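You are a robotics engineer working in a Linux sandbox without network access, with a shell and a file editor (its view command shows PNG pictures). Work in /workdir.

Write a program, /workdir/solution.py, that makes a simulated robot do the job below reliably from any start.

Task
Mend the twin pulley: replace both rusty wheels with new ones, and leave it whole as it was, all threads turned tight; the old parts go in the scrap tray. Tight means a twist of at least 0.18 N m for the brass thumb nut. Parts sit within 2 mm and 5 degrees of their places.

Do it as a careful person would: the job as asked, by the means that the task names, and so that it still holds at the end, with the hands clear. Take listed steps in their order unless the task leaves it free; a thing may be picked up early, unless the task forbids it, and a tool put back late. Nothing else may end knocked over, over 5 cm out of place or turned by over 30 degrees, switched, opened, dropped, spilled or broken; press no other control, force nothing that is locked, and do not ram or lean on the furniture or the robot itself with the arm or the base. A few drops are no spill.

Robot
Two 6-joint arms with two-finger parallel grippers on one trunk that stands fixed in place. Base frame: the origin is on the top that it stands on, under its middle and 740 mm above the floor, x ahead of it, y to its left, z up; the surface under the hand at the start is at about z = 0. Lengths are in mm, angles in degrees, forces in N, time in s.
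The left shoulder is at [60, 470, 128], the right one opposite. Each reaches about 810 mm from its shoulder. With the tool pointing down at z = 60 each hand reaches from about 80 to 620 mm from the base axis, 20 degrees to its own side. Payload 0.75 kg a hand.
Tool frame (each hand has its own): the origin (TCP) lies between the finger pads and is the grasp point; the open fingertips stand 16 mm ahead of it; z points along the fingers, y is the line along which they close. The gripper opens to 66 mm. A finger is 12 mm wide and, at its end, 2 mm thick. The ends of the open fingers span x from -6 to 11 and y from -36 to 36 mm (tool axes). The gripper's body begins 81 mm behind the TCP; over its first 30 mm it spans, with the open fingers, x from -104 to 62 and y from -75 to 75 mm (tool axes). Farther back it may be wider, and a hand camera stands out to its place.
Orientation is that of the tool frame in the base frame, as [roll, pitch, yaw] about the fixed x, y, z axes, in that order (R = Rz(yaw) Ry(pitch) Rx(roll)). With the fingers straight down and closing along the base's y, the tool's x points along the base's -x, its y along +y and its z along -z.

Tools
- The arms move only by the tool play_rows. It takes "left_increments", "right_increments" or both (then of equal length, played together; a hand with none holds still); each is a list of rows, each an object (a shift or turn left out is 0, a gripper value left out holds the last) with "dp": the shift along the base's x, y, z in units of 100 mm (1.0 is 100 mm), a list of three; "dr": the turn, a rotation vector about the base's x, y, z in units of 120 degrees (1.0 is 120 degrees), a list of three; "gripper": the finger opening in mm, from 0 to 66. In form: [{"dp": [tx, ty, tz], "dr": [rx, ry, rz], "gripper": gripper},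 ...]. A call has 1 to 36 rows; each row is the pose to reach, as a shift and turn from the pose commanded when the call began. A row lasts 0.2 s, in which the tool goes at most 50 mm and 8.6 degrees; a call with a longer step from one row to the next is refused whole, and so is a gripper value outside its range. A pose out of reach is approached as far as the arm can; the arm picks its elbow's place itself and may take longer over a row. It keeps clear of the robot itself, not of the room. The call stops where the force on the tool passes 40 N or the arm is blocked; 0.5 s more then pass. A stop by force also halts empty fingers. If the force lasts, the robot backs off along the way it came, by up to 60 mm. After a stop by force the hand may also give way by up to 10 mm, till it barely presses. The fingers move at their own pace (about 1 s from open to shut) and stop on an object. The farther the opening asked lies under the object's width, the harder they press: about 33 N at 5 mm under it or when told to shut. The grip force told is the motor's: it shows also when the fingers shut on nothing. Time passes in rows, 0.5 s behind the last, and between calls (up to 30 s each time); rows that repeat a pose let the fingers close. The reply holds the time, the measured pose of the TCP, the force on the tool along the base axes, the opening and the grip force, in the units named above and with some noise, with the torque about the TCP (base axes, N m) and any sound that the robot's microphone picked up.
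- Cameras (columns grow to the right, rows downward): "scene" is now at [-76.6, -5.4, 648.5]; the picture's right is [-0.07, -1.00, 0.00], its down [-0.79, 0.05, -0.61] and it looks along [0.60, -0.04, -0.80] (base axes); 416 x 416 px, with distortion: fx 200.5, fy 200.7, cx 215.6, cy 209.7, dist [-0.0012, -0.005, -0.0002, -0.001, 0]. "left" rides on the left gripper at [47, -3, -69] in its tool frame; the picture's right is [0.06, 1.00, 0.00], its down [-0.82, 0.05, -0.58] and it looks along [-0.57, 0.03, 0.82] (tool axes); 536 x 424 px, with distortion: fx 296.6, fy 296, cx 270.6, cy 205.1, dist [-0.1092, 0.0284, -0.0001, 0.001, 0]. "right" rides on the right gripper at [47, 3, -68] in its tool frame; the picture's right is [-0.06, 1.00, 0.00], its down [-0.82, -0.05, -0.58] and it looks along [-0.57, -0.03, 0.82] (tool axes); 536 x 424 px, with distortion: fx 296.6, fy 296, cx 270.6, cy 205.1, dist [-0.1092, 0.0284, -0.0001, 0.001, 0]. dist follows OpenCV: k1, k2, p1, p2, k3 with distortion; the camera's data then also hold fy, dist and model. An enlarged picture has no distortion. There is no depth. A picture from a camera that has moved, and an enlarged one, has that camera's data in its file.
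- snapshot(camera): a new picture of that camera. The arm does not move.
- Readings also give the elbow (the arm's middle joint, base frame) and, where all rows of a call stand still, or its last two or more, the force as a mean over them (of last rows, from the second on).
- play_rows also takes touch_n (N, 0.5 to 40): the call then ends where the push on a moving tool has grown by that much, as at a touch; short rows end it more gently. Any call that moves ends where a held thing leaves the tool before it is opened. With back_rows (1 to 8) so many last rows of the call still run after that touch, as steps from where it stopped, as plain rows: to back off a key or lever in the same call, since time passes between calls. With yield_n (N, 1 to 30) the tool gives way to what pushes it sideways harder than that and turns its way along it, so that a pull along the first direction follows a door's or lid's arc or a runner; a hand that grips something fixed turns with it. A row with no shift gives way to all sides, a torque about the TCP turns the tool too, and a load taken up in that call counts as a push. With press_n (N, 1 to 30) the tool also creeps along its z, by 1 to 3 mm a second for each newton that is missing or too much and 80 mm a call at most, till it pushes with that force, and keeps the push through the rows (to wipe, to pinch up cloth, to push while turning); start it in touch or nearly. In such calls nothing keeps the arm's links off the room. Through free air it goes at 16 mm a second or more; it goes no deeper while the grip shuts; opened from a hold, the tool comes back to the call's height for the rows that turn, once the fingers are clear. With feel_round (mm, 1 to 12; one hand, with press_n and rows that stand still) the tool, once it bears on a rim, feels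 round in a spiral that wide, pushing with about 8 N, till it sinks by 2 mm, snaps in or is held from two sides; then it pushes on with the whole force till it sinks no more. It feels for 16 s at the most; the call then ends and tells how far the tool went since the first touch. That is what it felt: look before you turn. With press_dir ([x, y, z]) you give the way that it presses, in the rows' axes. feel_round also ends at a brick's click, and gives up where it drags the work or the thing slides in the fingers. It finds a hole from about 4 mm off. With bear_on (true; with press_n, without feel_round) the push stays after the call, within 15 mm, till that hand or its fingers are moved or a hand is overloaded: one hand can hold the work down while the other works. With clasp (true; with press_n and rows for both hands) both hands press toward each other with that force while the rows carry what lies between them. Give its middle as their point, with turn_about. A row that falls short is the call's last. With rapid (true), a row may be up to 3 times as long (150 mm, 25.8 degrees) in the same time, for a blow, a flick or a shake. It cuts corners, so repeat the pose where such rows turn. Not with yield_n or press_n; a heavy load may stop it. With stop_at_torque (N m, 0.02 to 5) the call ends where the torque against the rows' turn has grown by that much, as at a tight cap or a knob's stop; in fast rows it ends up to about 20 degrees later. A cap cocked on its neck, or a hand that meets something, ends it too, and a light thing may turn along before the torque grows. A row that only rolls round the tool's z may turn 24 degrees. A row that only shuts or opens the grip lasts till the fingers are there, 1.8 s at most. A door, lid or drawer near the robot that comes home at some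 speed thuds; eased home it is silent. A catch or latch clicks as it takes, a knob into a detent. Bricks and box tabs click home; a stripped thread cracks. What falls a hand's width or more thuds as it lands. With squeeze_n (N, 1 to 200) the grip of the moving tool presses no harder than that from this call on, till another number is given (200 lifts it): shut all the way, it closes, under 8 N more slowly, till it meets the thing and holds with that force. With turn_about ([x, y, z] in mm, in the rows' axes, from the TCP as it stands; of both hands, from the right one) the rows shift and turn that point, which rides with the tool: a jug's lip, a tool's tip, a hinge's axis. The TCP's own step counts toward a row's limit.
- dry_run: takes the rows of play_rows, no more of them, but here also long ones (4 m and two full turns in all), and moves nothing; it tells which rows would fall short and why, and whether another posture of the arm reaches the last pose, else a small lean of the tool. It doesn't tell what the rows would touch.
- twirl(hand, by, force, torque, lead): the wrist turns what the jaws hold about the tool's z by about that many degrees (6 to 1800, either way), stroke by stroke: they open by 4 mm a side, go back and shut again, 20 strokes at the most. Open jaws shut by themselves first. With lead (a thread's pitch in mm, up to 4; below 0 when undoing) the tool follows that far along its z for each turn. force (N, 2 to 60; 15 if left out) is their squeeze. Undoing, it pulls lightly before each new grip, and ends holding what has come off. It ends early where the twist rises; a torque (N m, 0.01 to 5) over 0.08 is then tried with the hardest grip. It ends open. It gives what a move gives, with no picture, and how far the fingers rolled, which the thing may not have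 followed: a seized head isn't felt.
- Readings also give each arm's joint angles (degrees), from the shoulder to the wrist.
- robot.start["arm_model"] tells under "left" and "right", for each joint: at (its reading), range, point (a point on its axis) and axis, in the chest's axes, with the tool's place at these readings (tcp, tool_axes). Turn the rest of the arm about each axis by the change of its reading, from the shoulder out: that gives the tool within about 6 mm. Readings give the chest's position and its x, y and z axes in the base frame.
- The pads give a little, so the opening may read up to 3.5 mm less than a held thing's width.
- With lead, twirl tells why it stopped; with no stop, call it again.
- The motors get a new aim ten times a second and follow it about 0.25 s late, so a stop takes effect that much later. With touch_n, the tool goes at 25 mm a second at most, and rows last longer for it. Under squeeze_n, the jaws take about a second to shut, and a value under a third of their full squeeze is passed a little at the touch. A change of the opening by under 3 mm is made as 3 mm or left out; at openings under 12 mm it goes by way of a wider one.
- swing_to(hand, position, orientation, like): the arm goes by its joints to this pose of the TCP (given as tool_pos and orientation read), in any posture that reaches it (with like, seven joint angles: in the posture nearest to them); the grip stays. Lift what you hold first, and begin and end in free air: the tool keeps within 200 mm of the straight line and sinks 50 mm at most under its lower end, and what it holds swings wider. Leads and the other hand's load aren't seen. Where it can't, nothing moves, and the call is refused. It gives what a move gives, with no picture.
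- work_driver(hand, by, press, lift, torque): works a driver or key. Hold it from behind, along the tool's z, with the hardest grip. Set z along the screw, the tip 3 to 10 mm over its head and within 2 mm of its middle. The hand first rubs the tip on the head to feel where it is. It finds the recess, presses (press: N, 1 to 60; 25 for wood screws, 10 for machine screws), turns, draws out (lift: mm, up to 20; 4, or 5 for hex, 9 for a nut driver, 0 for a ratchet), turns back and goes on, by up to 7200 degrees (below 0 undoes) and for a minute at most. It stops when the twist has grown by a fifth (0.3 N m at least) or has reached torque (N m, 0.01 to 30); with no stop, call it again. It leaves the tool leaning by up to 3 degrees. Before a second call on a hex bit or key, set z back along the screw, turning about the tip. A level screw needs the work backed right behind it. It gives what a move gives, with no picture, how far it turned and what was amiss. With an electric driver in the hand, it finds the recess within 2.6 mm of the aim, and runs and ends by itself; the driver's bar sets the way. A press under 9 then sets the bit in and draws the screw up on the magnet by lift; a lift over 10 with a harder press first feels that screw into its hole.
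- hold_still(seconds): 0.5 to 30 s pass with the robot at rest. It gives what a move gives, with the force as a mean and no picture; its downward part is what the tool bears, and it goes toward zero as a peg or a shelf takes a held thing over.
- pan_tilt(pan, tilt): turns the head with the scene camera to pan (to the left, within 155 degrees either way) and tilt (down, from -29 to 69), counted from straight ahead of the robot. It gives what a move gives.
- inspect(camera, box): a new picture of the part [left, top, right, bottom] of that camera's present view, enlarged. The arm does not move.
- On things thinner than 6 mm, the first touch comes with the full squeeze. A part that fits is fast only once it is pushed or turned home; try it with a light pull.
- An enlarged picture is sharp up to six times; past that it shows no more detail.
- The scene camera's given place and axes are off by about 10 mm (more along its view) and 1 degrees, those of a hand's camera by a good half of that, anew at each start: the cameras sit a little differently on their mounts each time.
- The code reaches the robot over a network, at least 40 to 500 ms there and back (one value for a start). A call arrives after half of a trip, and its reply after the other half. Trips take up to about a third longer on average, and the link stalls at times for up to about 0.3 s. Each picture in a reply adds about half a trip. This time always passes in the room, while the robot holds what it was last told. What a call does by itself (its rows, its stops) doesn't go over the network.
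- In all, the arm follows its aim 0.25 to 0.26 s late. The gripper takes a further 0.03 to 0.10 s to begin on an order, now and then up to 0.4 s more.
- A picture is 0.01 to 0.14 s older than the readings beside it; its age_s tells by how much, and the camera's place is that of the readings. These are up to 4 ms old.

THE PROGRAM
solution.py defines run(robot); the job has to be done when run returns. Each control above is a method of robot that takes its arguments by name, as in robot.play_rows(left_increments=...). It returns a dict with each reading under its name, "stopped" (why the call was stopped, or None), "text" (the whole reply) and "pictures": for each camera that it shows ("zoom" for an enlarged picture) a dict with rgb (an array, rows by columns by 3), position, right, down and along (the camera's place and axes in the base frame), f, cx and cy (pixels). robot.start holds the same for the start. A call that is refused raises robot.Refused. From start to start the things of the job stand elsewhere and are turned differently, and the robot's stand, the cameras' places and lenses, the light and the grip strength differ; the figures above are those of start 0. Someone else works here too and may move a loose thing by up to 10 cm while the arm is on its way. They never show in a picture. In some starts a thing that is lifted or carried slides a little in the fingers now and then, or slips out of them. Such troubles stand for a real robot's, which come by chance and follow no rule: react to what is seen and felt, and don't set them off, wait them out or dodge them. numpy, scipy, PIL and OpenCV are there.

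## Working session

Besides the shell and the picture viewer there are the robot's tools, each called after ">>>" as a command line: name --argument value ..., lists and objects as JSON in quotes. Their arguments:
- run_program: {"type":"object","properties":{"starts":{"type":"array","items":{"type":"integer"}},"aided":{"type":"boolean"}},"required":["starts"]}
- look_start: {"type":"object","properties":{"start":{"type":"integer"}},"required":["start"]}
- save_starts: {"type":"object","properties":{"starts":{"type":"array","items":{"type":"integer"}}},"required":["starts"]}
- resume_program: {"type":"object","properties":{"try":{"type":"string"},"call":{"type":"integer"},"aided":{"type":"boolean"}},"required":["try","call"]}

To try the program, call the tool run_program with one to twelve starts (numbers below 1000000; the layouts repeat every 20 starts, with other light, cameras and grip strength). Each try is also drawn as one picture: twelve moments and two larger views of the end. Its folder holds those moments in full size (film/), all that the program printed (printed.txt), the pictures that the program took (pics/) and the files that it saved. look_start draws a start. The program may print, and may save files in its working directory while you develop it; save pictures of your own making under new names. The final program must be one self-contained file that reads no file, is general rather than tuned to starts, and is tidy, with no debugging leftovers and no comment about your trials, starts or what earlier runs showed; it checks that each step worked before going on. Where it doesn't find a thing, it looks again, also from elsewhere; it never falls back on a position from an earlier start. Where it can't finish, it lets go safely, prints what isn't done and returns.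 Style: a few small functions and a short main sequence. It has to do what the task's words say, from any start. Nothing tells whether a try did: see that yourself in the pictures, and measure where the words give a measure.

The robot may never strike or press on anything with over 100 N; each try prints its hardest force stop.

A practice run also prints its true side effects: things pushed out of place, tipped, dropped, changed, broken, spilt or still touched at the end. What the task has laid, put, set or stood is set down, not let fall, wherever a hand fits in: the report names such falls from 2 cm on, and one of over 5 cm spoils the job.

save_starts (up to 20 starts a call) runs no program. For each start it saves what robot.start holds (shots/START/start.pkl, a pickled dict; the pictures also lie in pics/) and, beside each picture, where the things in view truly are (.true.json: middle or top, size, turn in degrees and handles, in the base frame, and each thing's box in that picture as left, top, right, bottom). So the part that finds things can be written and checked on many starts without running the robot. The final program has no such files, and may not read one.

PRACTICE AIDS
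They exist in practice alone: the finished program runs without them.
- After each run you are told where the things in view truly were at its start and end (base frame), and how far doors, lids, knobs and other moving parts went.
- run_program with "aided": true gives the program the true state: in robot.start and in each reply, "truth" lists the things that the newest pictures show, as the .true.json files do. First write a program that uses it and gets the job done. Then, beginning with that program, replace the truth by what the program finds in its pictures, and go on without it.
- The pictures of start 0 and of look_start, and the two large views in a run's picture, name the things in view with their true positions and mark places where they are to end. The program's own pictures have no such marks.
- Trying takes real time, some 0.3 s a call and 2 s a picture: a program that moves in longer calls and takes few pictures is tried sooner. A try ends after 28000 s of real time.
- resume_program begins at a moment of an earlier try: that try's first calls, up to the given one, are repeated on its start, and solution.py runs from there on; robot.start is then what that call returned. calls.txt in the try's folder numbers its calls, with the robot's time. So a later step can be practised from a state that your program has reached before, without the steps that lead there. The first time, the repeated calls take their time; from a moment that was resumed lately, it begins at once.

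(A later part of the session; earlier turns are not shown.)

```bash
cd /workdir && ls && ls dev && cat build.sh && wc -l src/*.py && cat src/a_geom.py
```

```text
build.sh
dev
pics
runs
shots
solution.py
src
start0
a1.py
a10.py
a11.py
a3.py
a5.py
a6.py
a7.py
a8.py
a9.py
base.py
brief.py
drops.py
e1.py
e2.py
e3.py
e4.py
e5.py
e6.py
fing.py
fing2.py
fitmodel.py
handeye.pkl
harness.py
jr.py
lib.py
m.png
m1.py
m2.png
m2.py
mont.py
nut.py
o0.png
o1.png
o10.png
o2.png
o3.png
o4.png
o5.png
o6.png
o7.png
o8.png
o9.png
raw.py
scenes0.png
scenes1.png
show.py
slips.py
src_012
src_015
src_017
src_019
sub.py
t2.py
t3.py
t4.py
t5.py
t6.py
t7.py
t8.py
t_scene.py
takes.py
takes2.py
vis.py
x_drop.py
x_nut.py
#!/bin/bash
cd /workdir
if [ "$1" = final ]; then cat src/[a-z]_*.py | grep -v '#D$' > solution.py; else cat src/[a-z]_*.py dev/harness.py $1 > solution.py; fi
python3 -c "import ast;ast.parse(open('solution.py').read())" && wc -l solution.py
  202 src/a_geom.py
  161 src/b_view.py
  289 src/c_hand.py
  271 src/d_bench.py
  379 src/e_job.py
 1302 total
"""Mend the twin pulley: take it apart, swap the rusty wheels for new ones and build it up again.

Poses are 4 x 4 matrices in mm and degrees.  The joint readings are only roughly true, so every fine move is
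guided by a hand camera: edge models of the fingers, the pulley and the parts are fitted to its pictures.
"""
from contextlib import suppress
from dataclasses import dataclass

import cv2
import numpy as np
from numpy.linalg import inv, norm
from scipy.spatial.transform import Rotation


class Trouble(Exception):
    """A step did not work."""


# ---------------------------------------------------------------- poses

def pose(p=(0, 0, 0), turn=np.eye(3)):
    T = np.eye(4)
    T[:3, :3], T[:3, 3] = turn, p
    return T


def spin(vector):
    return Rotation.from_rotvec(vector, degrees=True).as_matrix()


def rotvec(turn):
    return Rotation.from_matrix(turn).as_rotvec(degrees=True)


def upright(p, yaw=0.0):
    return pose(p, spin([0, 0, yaw]))


def raised(T, dz):
    return pose((0, 0, dz)) @ T


def apply(T, points):
    return np.asarray(points, float) @ T[:3, :3].T + T[:3, 3]


def yaw_of(T):
    return np.degrees(np.arctan2(T[1, 0], T[0, 0]))


def tilt_of(T):
    return np.degrees(np.arccos(np.clip(abs(T[2, 2]), 0, 1)))


def on_edge(T):
    return tilt_of(T) > 65


def pitch_of(T, facing):
    """How far the z axis leans the way that facing points."""
    ahead, _, up = T[:3, 2] @ spin([0, 0, facing])
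    return np.degrees(np.arctan2(ahead, up))


def wrapped(angle, period=360):
    return (angle + period / 2) % period - period / 2


def between(A, B, share):
    turn = rotvec(B[:3, :3] @ A[:3, :3].T)
    return pose(A[:3, 3] + share * (B[:3, 3] - A[:3, 3]), spin(share * turn) @ A[:3, :3])


# ---------------------------------------------------------------- shapes

def line(a, b, count):
    """Samples of a straight edge: rows of point and direction."""
    a, b = np.array(a, float), np.array(b, float)
    share = np.arange(1, count + 1)[:, None] / (count + 1)
    return np.c_[a + share * (b - a), np.tile((b - a) / norm(b - a), (count, 1))]


def ring(radius, z, count, x=0.0, y=0.0):
    angle = (np.arange(count) + 0.5) * 2 * np.pi / count
    c, s = np.cos(angle), np.sin(angle)
    return np.c_[x + radius * c, y + radius * s, z + 0 * c, -s, c, 0 * c]


def outline(box, step, posts=0):
    """The top edges of a box (x0, x1, y0, y1, z0, z1), and its upright edges down to a depth of posts."""
    x0, x1, y0, y1, _, z = box
    corners = np.array([(x0, y0, z), (x1, y0, z), (x1, y1, z), (x0, y1, z)])
    edges = [line(a, b, int(norm(b - a) / step)) for a, b in zip(corners, np.roll(corners, 1, 0))]
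    return np.vstack(edges + [line(a, a - (0, 0, posts), int(posts / step)) for a in corners if posts])


@dataclass(eq=False)
class Shape:
    """Edges to look for, and the boxes and upright drums (x, y, radius, z0, z1) that hide edges."""
    edges: np.ndarray
    size: tuple
    boxes: tuple = ()
    drums: tuple = ()

    @property
    def round(self):
        return self.size[0] == self.size[1]

    def posed(self, middle, yaw, pitch):
        return upright(middle, yaw) @ pose(turn=spin([0, pitch, 0])) @ pose((0, 0, -self.size[2] / 2))

    def resting(self, spot, yaw, pitch):
        """Its pose when it touches a level surface with its middle over that spot."""
        return raised(self.posed(spot, yaw, pitch), abs(spin([0, pitch, 0])[2]) @ self.size / 2)

    def looks(self, place):
        """The shape to look for at that pose: of a disc on its edge only the tread shows well."""
        if not on_edge(place):
            return self
        _, _, radius, z0, z1 = self.drums[0]
        rims = np.vstack([ring(radius, z, 60) for z in (z0, z1)])
        return Shape(rims[rims[:, :2] @ place[2, :2] > 0.4 * radius], self.size, drums=self.drums)

    def tread(self):
        """What a disc on its edge covers, seen from above."""
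        length, width = 0.9 * self.size[0], self.size[2]
        return Shape(None, (length, width, length / 2), ((-length / 2, length / 2, -width / 2, width / 2, 0, 1),))

    def gap(self, place, xy, level=0.0):
        """How far these points lie, seen from above, from all of the shape that stands higher than level."""
        local, level = (xy - place[:2, 3]) @ spin([0, 0, yaw_of(place)])[:2, :2], level - place[2, 3]
        outside = [np.maximum(box[0:4:2] - local, local - box[1:4:2]) for box in self.boxes if box[5] > level]
        gaps = [norm(way.clip(0), axis=-1) + way.max(-1).clip(None, 0) for way in outside]
        gaps += [norm(local - (x, y), axis=-1) - radius for x, y, radius, _, top in self.drums if top > level]
        return np.min(gaps + [np.full(xy.shape[:-1], 1000.0)], axis=0)

    def hides(self, eye, points, skin=0.4):
        way = np.where(abs(eye - points) < 1e-9, 1e-9, eye - points)
        hit = np.zeros(len(points), bool)
        for box in self.boxes:
            t0, t1 = (np.array(box[0::2]) + skin - points) / way, (np.array(box[1::2]) - skin - points) / way
            hit |= np.minimum(t0, t1).max(1).clip(0) < np.maximum(t0, t1).min(1).clip(None, 1)
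        for x, y, radius, z0, z1 in self.drums:
            off, run = points[:, :2] - (x, y), (way[:, :2] ** 2).sum(1)
            mid = -(off * way[:, :2]).sum(1) / run
            half = np.sqrt((mid ** 2 - ((off ** 2).sum(1) - (radius - skin) ** 2) / run).clip(0))
            t0, t1 = (z0 + skin - points[:, 2]) / way[:, 2], (z1 - skin - points[:, 2]) / way[:, 2]
            hit |= np.maximum(mid - half, np.minimum(t0, t1)).clip(0) < np.minimum(mid + half, np.maximum(t0, t1)).clip(None, 1)
        return hit


def frame_shape():
    """The pulley's fixed frame: board, base plate, clamps, brass tabs, two pins and the threaded stud."""
    board, base = (-40, 39.7, -114.8, 114.8, 0, 20), (-26, 16.5, -75, 75, 20, 26.2)
    clamps = [(-17.9, -0.2, y, y + 35.7, 26, 29.3) for y in (-104.9, 69.2)]
    tabs = [(18.1, 21.9, y0, y1, 20, 56.6) for y0, y1 in ((-97.9, -65.4), (-13.9, 13.9), (65.4, 97.9))]
    edges = [outline(board, 4), outline(base, 5)] + [outline(b, 2.5) for b in clamps] + [outline(b, 2.5, 22) for b in tabs]
    drums = [(0, -PIN_Y, 4, 26, PIN_TOP), (0, PIN_Y, 4, 26, PIN_TOP), (0, 0, 8, 26, 49), (0, 0, 4, 49, STUD_TOP)]
    return Shape(np.vstack(edges), (80, 230, 57), (board, base, *clamps, *tabs), tuple(drums))


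def disc_shape(drums, rings):
    """A turned part from its drums (radius, z0, z1), the widest first, and its round edges (radius, z)."""
    radius, _, height = drums[0]
    edges = [ring(r, z, int(12 + 3 * r)) for r, z in rings]
    return Shape(np.vstack(edges), (2 * radius, 2 * radius, height), drums=tuple((0, 0, *drum) for drum in drums))


def cover_shape():
    box = (-62, 62, -16.5, 16.5, 0, 8)
    return Shape(np.vstack([outline(box, 2.5)] + [ring(4.2, 8, 20, x) for x in (-PIN_Y, 0, PIN_Y)]), (124, 33, 8), (box,))


def covered_frame_shape():
    box = (-16.5, 16.5, -62, 62, 49, 57)
    edges = [FRAME.edges, outline(box, 3), outline(box[:5] + (49,), 5)] + [ring(4.2, 57, 20, 0, y) for y in (-PIN_Y, PIN_Y)]
    return Shape(np.vstack(edges), FRAME.size, (*FRAME.boxes, box), FRAME.drums)


def tray_shape():
    rim = [line((-75, y, 28), (75, y, 28), 36) for y in (-60, 60)] + [line((x, -50, 28), (x, 50, 28), 30) for x in (-85, 85)]
    walls = [(-85, 85, y, y + 5, 0, 28) for y in (-60, 55)] + [(x, x + 5, -60, 60, 0, 28) for x in (-85, 80)]
    return Shape(np.vstack(rim), (170, 120, 28), ((-85, 85, -60, 60, 0, TRAY_FLOOR), *walls))


def finger_corners(opening, side):
    """Outline of one finger as the hand camera sees it, in the tool frame: outer edge, tip, inner edge."""
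    corners = np.array([(13.7, 12.6, -9), (8.7, 1.6, 16), (8.7, 0, 16), (-1.1, 0, 15.9), (-17.3, 4.5, -29.1)])
    return (corners + (0, opening / 2 - 0.05, 0)) * (1, side, 1)


def finger_shape(opening):
    both = [finger_corners(opening, side) for side in (-1, 1)]
    return Shape(np.vstack([line(c[i], c[i + 1], n) for c in both for i, n in ((0, 16), (2, 10), (3, 20))]), ())


PIN_Y, PIN_TOP, STUD_TOP, TRAY_FLOOR = 40.0, 57.0, 67.0, 4.0
FRAME, COVER, TRAY = frame_shape(), cover_shape(), tray_shape()
COVERED_FRAME = covered_frame_shape()
WHEEL = disc_shape([(25, 0, 12)], [(25, 12), (25, 0), (19, 12), (4.2, 12)])
COLLAR = disc_shape([(11, 0, 8)], [(11, 8), (4.3, 8)])
NUT = disc_shape([(15, 3, 14), (9, 0, 3)], [(14.15, 14), (4.35, 14), (14.15, 3), (9, 0), (4.35, 0)])
```

```bash
cd /workdir && cat src/b_view.py src/c_hand.py
```

```text
# ---------------------------------------------------------------- pictures

class View:
    """One picture with its camera; T is the camera's pose and blind marks pixels that the fingers cover."""
    PAD = 120

    def __init__(self, picture):
        self.rgb = np.asarray(picture["rgb"], np.float32)
        u, _, v = np.linalg.svd(np.array([picture[k] for k in ("right", "down", "along")], float).T)
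        self.T = pose(picture["position"], u @ v)
        self.f = np.array([picture["f"], picture.get("fy", picture["f"])])
        self.c = np.array([picture["cx"], picture["cy"]])
        self.dist = np.array(picture.get("dist", np.zeros(5)), float)
        self.size = np.array(self.rgb.shape[1::-1])
        self.tone = cv2.GaussianBlur(16 * np.sqrt(self.rgb + 6), (0, 0), 0.8)
        self.blind = np.zeros(self.rgb.shape[:2], np.uint8)
        self.edge_maps = None

    def project(self, points):
        """Pixels of points given in the camera's frame."""
        x, y = np.moveaxis(points[..., :2] / points[..., 2:].clip(1), -1, 0)
        k1, k2, p1, p2 = self.dist[:4]
        r = np.minimum(x * x + y * y, 2.0)
        gain = 1 + k1 * r + k2 * r * r
        return self.c + self.f * np.stack([x * gain + 2 * p1 * x * y + p2 * (r + 2 * x * x),
                                           y * gain + 2 * p2 * x * y + p1 * (r + 2 * y * y)], -1)

    def shows(self, pixels):
        index = pixels.clip(0, self.size - 1).astype(int)
        return (pixels > 3).all(-1) & (pixels < self.size - 4).all(-1) & (self.blind[index[..., 1], index[..., 0]] == 0)

    def trace(self, T, edges):
        """Pixels of the edge samples of a thing whose pose in the camera's frame is T, and their normals."""
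        pixels = self.project(apply(T, edges[:, :3]))
        way = self.project(apply(T, edges[:, :3] + 0.1 * edges[:, 3:])) - pixels
        return pixels, way[:, ::-1] * (-1, 1) / (norm(way, axis=1, keepdims=True) + 1e-12)

    def visible(self, shape, T, blockers):
        """The edge samples in sight; blockers are pairs of shape and pose in the camera's frame."""
        points = apply(T, shape.edges[:, :3])
        keep = self.shows(self.project(points))
        for other, place in [(shape, T), *blockers]:
            back = inv(place)
            keep &= ~other.hides(back[:3, 3], apply(back, points), 0.4 if other is shape else -0.7)
        return shape.edges[keep]

    def faces(self, shape, T, blockers):
        """Whether a flat thing's face is turned to the camera and mostly in sight."""
        exposed = np.sum(~shape.hides(inv(T)[:3, 3], shape.edges[:, :3]))
        return abs(T[:3, 2] @ T[:3, 3]) > 0.57 * norm(T[:3, 3]) and len(self.visible(shape, T, blockers)) > 0.5 * exposed

    def cross(self, pixels, normals, reach):
        """Distance along each normal to the likeliest edge, and that edge's contrast."""
        steps = np.arange(-reach - 1, reach + 1.01, 0.5)
        profile = 0
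        for aside in range(-2, 3):
            at = (pixels + aside * normals[:, ::-1] * (1, -1))[:, None] + steps[:, None] * normals[:, None]
            profile += cv2.remap(self.tone, at.astype(np.float32), None, cv2.INTER_LINEAR, borderMode=cv2.BORDER_REPLICATE) / 5
        slope, steps = norm(profile[:, 2:] - profile[:, :-2], axis=2), steps[2:-2]
        before, mid, after = slope[:, :-2], slope[:, 1:-1], slope[:, 2:]
        score = ((mid > before) & (mid >= after)) * np.sqrt(mid) * np.exp(-0.8 * (steps / reach) ** 2)
        best = np.arange(len(pixels)), score.argmax(1)
        fine = 0.25 * (before - after)[best] / np.minimum((before - 2 * mid + after)[best], -1e-6)
        return steps[best[1]] + fine.clip(-0.5, 0.5), mid[best] * (score[best] > 0)

    def fit(self, shape, guess, doubt, blockers=(), start=None):
        """Pose in the camera's frame that lays the shape's edges on the picture's, and the share that then agree.
        doubt tells how far off the guess may be: mm and degrees along and about the shape's own axes."""
        T, prior = guess if start is None else start, np.diag(1 / np.array(doubt, float) ** 2)
        for reach in (10, 6, 4, 3, 2):
            edges = self.visible(shape, T, blockers)
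            if len(edges) < 12:
                return guess, 0.0
            pixels, normals = self.trace(T, edges)
            gap, contrast = self.cross(pixels, normals, reach)
            nudged = [self.project(apply(T @ pose(d[:3], spin(d[3:])), edges[:, :3])) for d in 0.01 * np.eye(6)]
            slope = np.stack([((p - pixels) * normals).sum(1) / 0.01 for p in nudged], 1)
            gone = inv(guess) @ T
            gone, step = np.r_[gone[:3, 3], rotvec(gone[:3, :3])], np.zeros(6)
            for width in (reach / 2, reach / 3, *[reach / 5] * 4):
                weight = (contrast / 10).clip(0, 1) / (1 + ((gap - slope @ step) / width) ** 2) / (reach / 2) ** 2
                step = np.linalg.solve(slope.T * weight @ slope + prior, slope.T * weight @ gap - prior @ gone)
            T = T @ pose(step[:3], spin(step[3:]))
        return T, float(np.mean((abs(gap - slope @ step) < 1) & (contrast > 3)))

    def seek(self, shape, T, span, blockers=()):
        """The shift of up to span pixels at which the shape's edges meet the most contrast, with its score."""
        if self.edge_maps is None:
            gx, gy = cv2.Sobel(self.tone, -1, 1, 0) / 4, cv2.Sobel(self.tone, -1, 0, 1) / 4
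            across = [norm(gx * np.cos(a) + gy * np.sin(a), axis=2).astype(np.float32) for a in np.arange(12) * np.pi / 12]
            maps = [np.sqrt((across[k] - across[k - 6] - 1).clip(0, 25)) * (self.blind == 0) for k in range(12)]
            self.edge_maps = [np.pad(cv2.GaussianBlur(m, (0, 0), 1.5), self.PAD) for m in maps]
        pixels, normals = self.trace(T, self.visible(shape, T, blockers))
        bins = np.round(np.arctan2(normals[:, 1], normals[:, 0]) * 12 / np.pi).astype(int) % 12
        score = np.zeros((2 * span + 1,) * 2, np.float32)
        for (u, v), k in zip(np.round(pixels).astype(int) + self.PAD, bins):
            score += self.edge_maps[k][v - span:v + span + 1, u - span:u + span + 1]
        return np.array(np.unravel_index(score.argmax(), score.shape)[::-1]) - span, score.max() / max(len(pixels), 12)

    def search(self, shape, guess, doubt, span, turns=((0, 0, 0),), scales=(1,), tries=3, blockers=()):
        """Fits, the best first, for a guess that may be off by span pixels, by these turns and by these scales."""
        fits, starts = [self.fit(shape, guess, doubt, blockers)], []
        for turn in turns if fits[0][1] < 0.85 else ():
            for scale in scales:
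                T = pose((scale - 1) * guess[:3, 3]) @ guess @ pose(turn=spin(turn))
                shift, score = self.seek(shape, T, span, blockers)
                depth = np.median(apply(T, shape.edges[:, :3])[:, 2])
                starts.append((score, pose((*(shift * depth / self.f), 0)) @ T))
        fits += [self.fit(shape, guess, doubt, blockers, T) for _, T in sorted(starts, key=lambda s: -s[0])[:tries]]
        return sorted(fits, key=lambda fit: -fit[1])


class Plan:
    """Pictures redrawn as a map of the table: rows run along x, columns along y.  The mat is blue-green, so
    all that is warmer in colour stands on it.  The robot's own mast is left out."""
    CELL = 3.0
    GRID = np.stack(np.meshgrid(np.arange(-150, 680, CELL), np.arange(-720, 640, CELL), indexing="ij"), -1)

    def __init__(self, views, level=8.0):
        self.seen, warmth = np.zeros(self.GRID.shape[:2], bool), np.zeros(self.GRID.shape[:2])
        for view in views:
            points = apply(inv(view.T), np.insert(self.GRID, 2, level, axis=-1))
            pixels = view.project(points)
            seen = view.shows(pixels) & (points[..., 2] > 10)
            colour = cv2.remap(cv2.GaussianBlur(view.rgb, (0, 0), 1.0) + 6, pixels.astype(np.float32), None, cv2.INTER_LINEAR)
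            warmth[seen] = np.log(colour[seen][:, 0] / colour[seen][:, 1])
            self.seen |= seen
        self.seen &= (self.GRID[..., 0] > 55) | (abs(self.GRID[..., 1]) > 65)
        warmth -= np.percentile(warmth[self.seen], 25)
        self.filled = ((warmth - 0.09) / 0.12).clip(0, 1) * self.seen
        self.red = ((warmth - 0.7) / 0.2).clip(0, 1) * self.seen

    @classmethod
    def cells(cls, xy):
        index = np.clip((xy - cls.GRID[0, 0]) / cls.CELL, 0, np.array(cls.GRID.shape[:2]) - 1).astype(int)
        return index[..., 0], index[..., 1]

    def match(self, layer, shape, yaw):
        """For each cell, how well the shape's footprint stands out there in the layer: 1 is perfect."""
        rim, skip = 5 + 0.1 * shape.size[1], 0.3 * shape.size[2]
        steps = np.arange(-int(max(shape.size) / 3.5 + 3), int(max(shape.size) / 3.5 + 3) + 1) * self.CELL
        gap = shape.gap(upright((0, 0, 0), yaw), np.stack(np.meshgrid(steps, steps, indexing="ij"), -1))
        means = []
        for kernel, layer in ((gap < -1, layer), ((gap > skip) & (gap < skip + rim), self.filled)):
            kernel = (kernel / kernel.sum()).astype(np.float32)
            total, seen = (cv2.filter2D(a.astype(np.float32), -1, kernel, borderType=cv2.BORDER_CONSTANT) for a in (layer, self.seen))
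            means.append(np.where(seen > 0.5, total / seen.clip(0.1), np.nan))
        return np.nan_to_num(means[0] - means[1], nan=-1.0)

    def find(self, shape, red=False, yaw=0.0, bonus=0.0):
        """Likely places of a thing, the best first; yaw tells its two ends apart."""
        layer = self.red if red else self.filled * (1 - 0.7 * self.red)
        yaws = [yaw] if shape.round else yaw + np.arange(-90, 90, 3.0)
        scores = np.array([self.match(layer, shape, a) for a in yaws])
        best, places = scores.max(0) + bonus, []
        while best.max() > 0.45 and len(places) < 4:
            cell = np.unravel_index(best.argmax(), best.shape)
            places.append(upright((*self.GRID[cell], 0), yaws[scores[:, cell[0], cell[1]].argmax()]))
            best[shape.gap(places[-1], self.GRID) < shape.size[1] / 2 - 6] = 0
        return places


# ---------------------------------------------------------------- the arms

JOINTS = [0, 1, 3, 4, 5, 6]
DEAD_BAND, DEAD_BAND_PER_MM = np.array([0.24, 0.17, 0.3, 0.11, 0.13, 0.3]), np.array([0, 12, 6, 0, 0, 0]) / 1e4
TIP, HOVER, WIDE_OPEN, REACH, ELBOW_ROOM = 16.0, 112.0, 66.0, 565.0, 135.0


def pointing_down(p, yaw=0.0):
    """A tool pose with the fingers down; yaw is the way that the hand camera faces."""
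    return pose(p, spin([0, 0, yaw]) @ np.diag([-1.0, 1.0, -1.0]))


class Chain:
    """Kinematics of one arm."""

    def __init__(self, start, name):
        model, chest = start["arm_model"][name], np.array(start["chest position"])
        self.at, self.range = np.array(model["at"])[JOINTS], np.array(model["range"], float)[JOINTS]
        self.range[5] = -np.inf, np.inf
        self.points = np.array(model["point"])[JOINTS] + chest
        self.axes = np.array([a / norm(a) for a in np.array(model["axis"])[JOINTS]])
        u, _, v = np.linalg.svd(np.array(model["tool_axes"]).T)
        self.tool = pose(np.array(model["tcp"]) + chest, u @ v)

    def forward(self, angles):
        """The tool's pose, and how it shifts and turns per degree of each joint."""
        T, axes, points = np.eye(4), [], []
        for axis, point, turn in zip(self.axes, self.points, spin(self.axes * (angles - self.at)[:, None])):
            axes.append(T[:3, :3] @ axis)
            points.append(apply(T, point))
            T = T @ pose(point - turn @ point, turn)
        T = T @ self.tool
        return T, np.c_[np.radians(np.cross(axes, T[:3, 3] - points)), axes].T

    def solve(self, T, angles):
        """Joint angles near the given ones for a tool pose, or as close to it as the arm gets."""
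        for _ in range(40):
            now, jacobian = self.forward(angles)
            miss = np.r_[T[:3, 3] - now[:3, 3], rotvec(T[:3, :3] @ now[:3, :3].T)]
            if abs(miss).max() < 0.003:
                break
            step = np.linalg.solve(jacobian.T @ jacobian + 0.003 * np.eye(6), jacobian.T @ miss)
            angles = np.clip(angles + step * min(1, 15 / abs(step).max()), *self.range.T)
        return angles


class Hand:
    """One arm with its gripper and camera.  Poses given and returned are true ones, as far as they are known:
    shift and bend correct the readings, lead is how far each joint's command is ahead of the joint, and room is
    a map of the distance to tall things."""

    def __init__(self, robot, name, room):
        self.robot, self.name, self.side, self.room = robot, name, 1 if name == "left" else -1, room
        self.chain = Chain(robot.start, name)
        self.shoulder = self.chain.points[1, :2]
        self.stated_mount = self.mount = inv(self.chain.tool) @ View(robot.start["pictures"][name]).T
        self.shift, self.bend, self.lead = np.zeros(3), np.zeros(6), np.zeros(6)
        self.part, self.held, self.width = None, np.eye(4), 0.0
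        self.read(robot.start)
        self.command = self.chain.solve(pointing_down(self.tool[:3, 3]), self.angles)

    def read(self, reply):
        name = self.name
        turn = Rotation.from_euler("xyz", reply[name + "_orientation"], degrees=True).as_matrix()
        self.angles = self.chain.solve(pose(reply[name + "_tool_pos"], turn), np.array(reply[name + "_joint angles"])[JOINTS])
        self.opening, self.squeeze = reply[name + "_grip_width"], reply[name + "_gripper_force"]
        self.push, self.twist = reply[name + "_force"][2], reply[name + "_ft_torque"][2]
        self.force = np.array(reply[name + "_force"])  #D

    @property
    def tool(self):
        return pose(self.shift) @ self.chain.forward(self.angles + self.bend)[0]

    @property
    def load(self):
        """The pose of the held part, or of the tool if it is empty."""
        return self.tool @ self.held

    @property
    def pitch(self):
        """How far the held part is from lying face up while the fingers point down."""
        return pitch_of(pointing_down((0, 0, 0)) @ self.held, 0)

    @property
    def grips(self):
        """Whether the fingers still press on what they took."""
        return self.opening > self.width - 4 and self.squeeze > 3

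    def angles_for(self, T, near):
        return self.chain.solve(pose(-self.shift) @ T, near + self.bend) - self.bend

    def distance(self, xy):
        return norm(xy - self.shift[:2] - self.shoulder, axis=-1)

    def reaches(self, xy, stretch=0.0):
        """Whether the fingers get to these points of the table without meeting the mast or the shoulder."""
        past_mast = (xy[..., 0] > 115) | (self.side * xy[..., 1] > -20) & (norm(xy, axis=-1) > 75)
        return past_mast & (self.distance(xy) > 125) & (self.distance(xy) < REACH + stretch)

    def bearing(self, xy):
        way = xy - self.shift[:2] - self.shoulder
        return np.degrees(np.arctan2(way[1], way[0]))

    def rates(self):
        """How the load shifts per degree of each joint."""
        T, jacobian = self.chain.forward(self.angles + self.bend)
        return jacobian[:3] + np.radians(np.cross(jacobian[3:].T, T[:3, :3] @ self.held[:3, 3])).T

    def above(self, T, height):
        """The pose from which a dip by this height ends at T."""
        pivot = pose(self.chain.points[1] + self.shift)
        x, y = (T - pivot)[:2, 3]
        return pivot @ pose(turn=spin(np.degrees(height / (x * x + y * y)) * np.array([y, -x, 0]))) @ inv(pivot) @ T

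    def correct(self, camera):
        """Take this as the camera's true pose at the present readings."""
        tool = camera @ inv(self.mount)
        for _ in range(3):
            T, jacobian = self.chain.forward(self.angles + self.bend)
            self.bend[3:] += np.linalg.solve(jacobian[3:, 3:], rotvec(tool[:3, :3] @ T[:3, :3].T))
        self.shift = tool[:3, 3] - self.chain.forward(self.angles + self.bend)[0][:3, 3]

    def look(self):
        """A picture from the hand's camera; it also shows how a held part lies in the fingers."""
        view = View(self.robot.snapshot(camera=self.name)["pictures"][self.name])
        angles = self.chain.solve(view.T @ inv(self.stated_mount), self.angles)
        self.angles, self.lead = angles, self.lead + self.angles - angles
        view.T = self.tool @ self.mount
        for side in (-1, 1):
            pixels = view.project(apply(inv(self.mount), finger_corners(self.opening, side)))
            pixels[[0, 4]] += 4 * (pixels[[0, 4]] - pixels[[1, 3]])
            cv2.fillConvexPoly(view.blind, cv2.convexHull(pixels.astype(np.int32)), 1)
        view.blind = cv2.dilate(view.blind, np.ones((9, 9), np.uint8))
        if self.part:
            T, agree = view.search(self.part.shape.looks(self.part.place), inv(self.mount) @ self.held, (3, 1, 2, 1, 2.5, 1), 35)[0]
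            trace('held', view, self.part.shape, T, agree, self.mount @ T, self.held)  #D
            if agree > 0.45:
                self.held = self.mount @ T
        return view

    def calibrate(self):
        """Find how the camera sits on the hand from where it sees the fingers."""
        view = View(self.robot.snapshot(camera=self.name)["pictures"][self.name])
        T, agree = view.search(finger_shape(self.opening), inv(self.stated_mount), (10, 10, 10, 0.5, 0.5, 0.5), 90,
                               scales=np.arange(0.7, 1.5, 0.03), tries=6)[0]
        say('mount', self.name, round(agree, 2), inv(T)[:3, 3])  #D
        if agree > 0.88:
            self.mount = inv(T)
        return agree > 0.88

    def play(self, steps, opening=None, **options):
        """Play rows that change the joints' commands by these steps, each counted from the present command."""
        commands = self.command + np.array(steps)
        for first in range(0, len(steps), 36):
            start, slack, came_from = self.chain.forward(self.command)[0], self.command - self.angles - self.lead, self.load
            poses = [self.chain.forward(command)[0] for command in commands[first:first + 36]]
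            rows = [{"dp": list((T - start)[:3, 3] / 100), "dr": list(rotvec(T[:3, :3] @ start[:3, :3].T) / 120)} for T in poses]
            if opening is not None:
                rows[0]["gripper"] = float(opening)
            reply = self.robot.play_rows(**{self.name + "_increments": rows}, **options)
            self.read(reply)
            self.command = commands[first + len(rows) - 1]
            self.lead = self.command - self.angles - slack
            if reply["stopped"] or "out of reach" in reply["text"]:
                say('stopped', reply["stopped"], [v for k, v in reply.items() if 'reach' in k])  #D
                self.command, self.lead = self.angles, np.zeros(6)
            if self.part and self.part.state != "seated" and not self.grips:
                self.lose(came_from)
            if reply["stopped"] or norm((self.chain.forward(self.angles)[0] - poses[-1])[:3, 3]) > 40:
                raise Trouble(f"the {self.name} arm was {reply['stopped'] or 'unable to get there'}")

    def lose(self, came_from):
        """Deal with a part that has turned in the fingers or left them, a little way back from where they stopped."""
        part, self.part = self.part, None
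        self.play([np.zeros(6)] * 5)
        way = (came_from - self.load)[:2, 3]
        part.state, part.place = "lost", upright((*(self.load[:2, 3] + way * 40 / max(40, norm(way))), 0), yaw_of(self.load))
        self.width = max(8, self.opening)
        self.part, self.held = (part, self.held) if self.grips else (None, np.eye(4))
        raise Trouble(f"the {part.name} slipped in the {self.name} hand")

    def drive(self, path, pressing=False, **options):
        """Take the joints through these angles.  Each command leads its joint by the dead band of its friction;
        a greater lead, which presses on something, is kept only if asked for."""
        steps, lead, angles, easing = [], self.lead, self.angles, 0 if pressing else 1
        band = DEAD_BAND + DEAD_BAND_PER_MM * norm(self.chain.forward(path[-1])[0][:2, 3] - self.shoulder)
        for target in path:
            lead = np.clip(lead + 4 * (target - angles), np.minimum(-band, lead + easing), np.maximum(band, lead - easing))
            steps.append(target - self.angles + lead - self.lead)
            angles = target
        self.play(steps, **options)
        if not pressing:
            self.lead = (self.lead.clip(-band, band) + lead) / 2

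    def detour(self, start, goal, shares):
        """Sideways shifts from the straight line between two points that keep the gripper away from tall things."""
        run = goal - start
        sizes = np.array([(a, b) for a in np.linspace(-0.5, 0.5, 41) for b in np.linspace(-0.15, 0.15, 7)]) * (norm(run) > 50)
        shifts = (sizes @ np.sin(np.pi * np.outer((1, 2), shares)))[..., None] * (-run[1], run[0])
        xy = start + shares[:, None] * run + shifts
        wanting = (ELBOW_ROOM - self.room[Plan.cells(xy)]).clip(0) + (self.distance(xy) - REACH).clip(0)
        return shifts[(wanting ** 3 / 50 + 0.1 * norm(shifts, axis=-1) ** 2).sum(1).argmin()]

    def move(self, goal, pace=None, **options):
        """Take the tool to the goal at up to pace mm a row; the wrist rolls the way that it can."""
        start, way, shares = self.tool, [self.angles], np.linspace(0, 1, 17)
        shifts = self.detour(start[:2, 3], goal[:2, 3], shares)
        poses = np.array([pose((*shift, 0)) @ between(start, goal, share) for shift, share in zip(shifts, shares)])
        for T in poses[1:]:
            way.append(self.angles_for(T, way[-1]))
        way, length = np.array(way), norm(np.diff(poses[:, :3, 3], axis=0), axis=1).sum()
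        way[:, 5] = np.linspace(way[0, 5], wrapped(way[-1, 5]), len(way))
        turn = abs(way[-1] - way[0])[[0, 5]].sum() + tilt_of(inv(start) @ goal)
        count = int(1.5 * max(length / (pace or (24 if self.part else 45)), turn / 20)) + 2
        time = np.arange(1, count + 1) / count
        path = np.array([np.interp(time * time * (3 - 2 * time), shares, joint) for joint in way.T]).T
        self.drive(path, rapid=True, **options)

    def carry(self, goal, pace=None):
        self.move(goal @ inv(self.held), pace)

    def nudge(self, aside=(0, 0), down=0.0, pressing=True):
        """Shift the load a little, sideways by the wrist and down by the shoulder: a joint on its own goes
        exactly where several would stick and slip."""
        rates, step = self.rates(), np.zeros(6)
        step[3:5], step[1] = np.linalg.solve(rates[:2, 3:5], aside), -down / rates[2, 1]
        self.drive([self.angles + step / 2, self.angles + step], pressing)

    def feel(self, depth, force=6.0):
        """Dip by depth in small steps, or rise if it is negative; tells whether something resisted on the way."""
        way, goal, free = np.sign(depth), self.load[2, 3] - depth, np.clip(self.push, -3, 3)
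        step = self.distance(self.load[:2, 3]) / 110
        for _ in range(int(abs(depth) / step) + 4):
            left = way * (self.load[2, 3] - goal)
            if left < 0.7:
                return False
            self.nudge(down=way * min(left, step))
            if way * (self.push - free) > force:
                break
        say('felt', self.load[2, 3] - goal, self.force)  #D
        self.nudge(pressing=False)
        return True

    def line_up(self, aim, look, gap, tolerance):
        """Hold the load about gap over the pose that aim gives, and nudge it until a look shows that a dip will end there."""
        self.carry(self.above(aim(), gap + 2), pace=12)
        for _ in range(8):
            look()
            height = (self.load - aim())[2, 3]
            goal = self.above(aim(), height)
            miss, askew = (goal - self.load)[:2, 3], norm(rotvec((inv(goal) @ self.load)[:3, :3]))
            say('line', miss, height, askew)  #D
            if not gap - 2.5 < height < gap + 9 or askew > 2 or norm(miss) > 6:
                self.carry(self.above(aim(), gap + 2))
            elif norm(miss) > tolerance:
                self.nudge(miss, max(0, height - gap - 1), pressing=False)
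            else:
                break

    def roll(self, by, pace=22.0):
        """Turn the load about its own axis, counter-clockwise from above, by the wrist alone; a push or pull stays."""
        count = int(abs(by) / pace) + 1
        steps = np.outer(np.arange(1, count + 1) / count, np.eye(6)[5]) * by * np.sign(self.chain.forward(self.angles)[1][5, 5])
        for step in steps:
            drift = pose(self.shift) @ self.chain.forward(self.angles + self.bend + step)[0] @ self.held - self.load
            step[3:5] = np.linalg.solve(self.rates()[:2, 3:5], -drift[:2, 3])
        self.play(steps, rapid=pace > 8)

    def rise(self, pace=None):
        """Go straight up to the height at which the hand travels."""
        if self.tool[2, 3] < HOVER - 8:
            self.move(raised(self.tool, HOVER - self.tool[2, 3]), pace)

    def take(self, part, facing):
        """Shut the fingers on a part that lies between them."""
        self.play([np.zeros(6)], opening=0)
        say('take', part.name, self.opening, (inv(self.tool) @ part.place)[:3, 3], self.force)  #D
        if not -5 < self.opening - part.shape.size[1] < 2.5:
            self.play([np.zeros(6)], opening=part.opening)
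            part.state = "seated" if part.state == "seated" else "lost"
            raise Trouble(f"the {self.name} hand missed the {part.name}")
        self.part, self.width, self.held = part, self.opening, inv(self.tool) @ part.squared(facing)
        self.held[1, 3] = 0

    def release(self):
        part, self.part, self.held = self.part, None, np.eye(4)
        self.play([np.zeros(6)], opening=part.opening)
```

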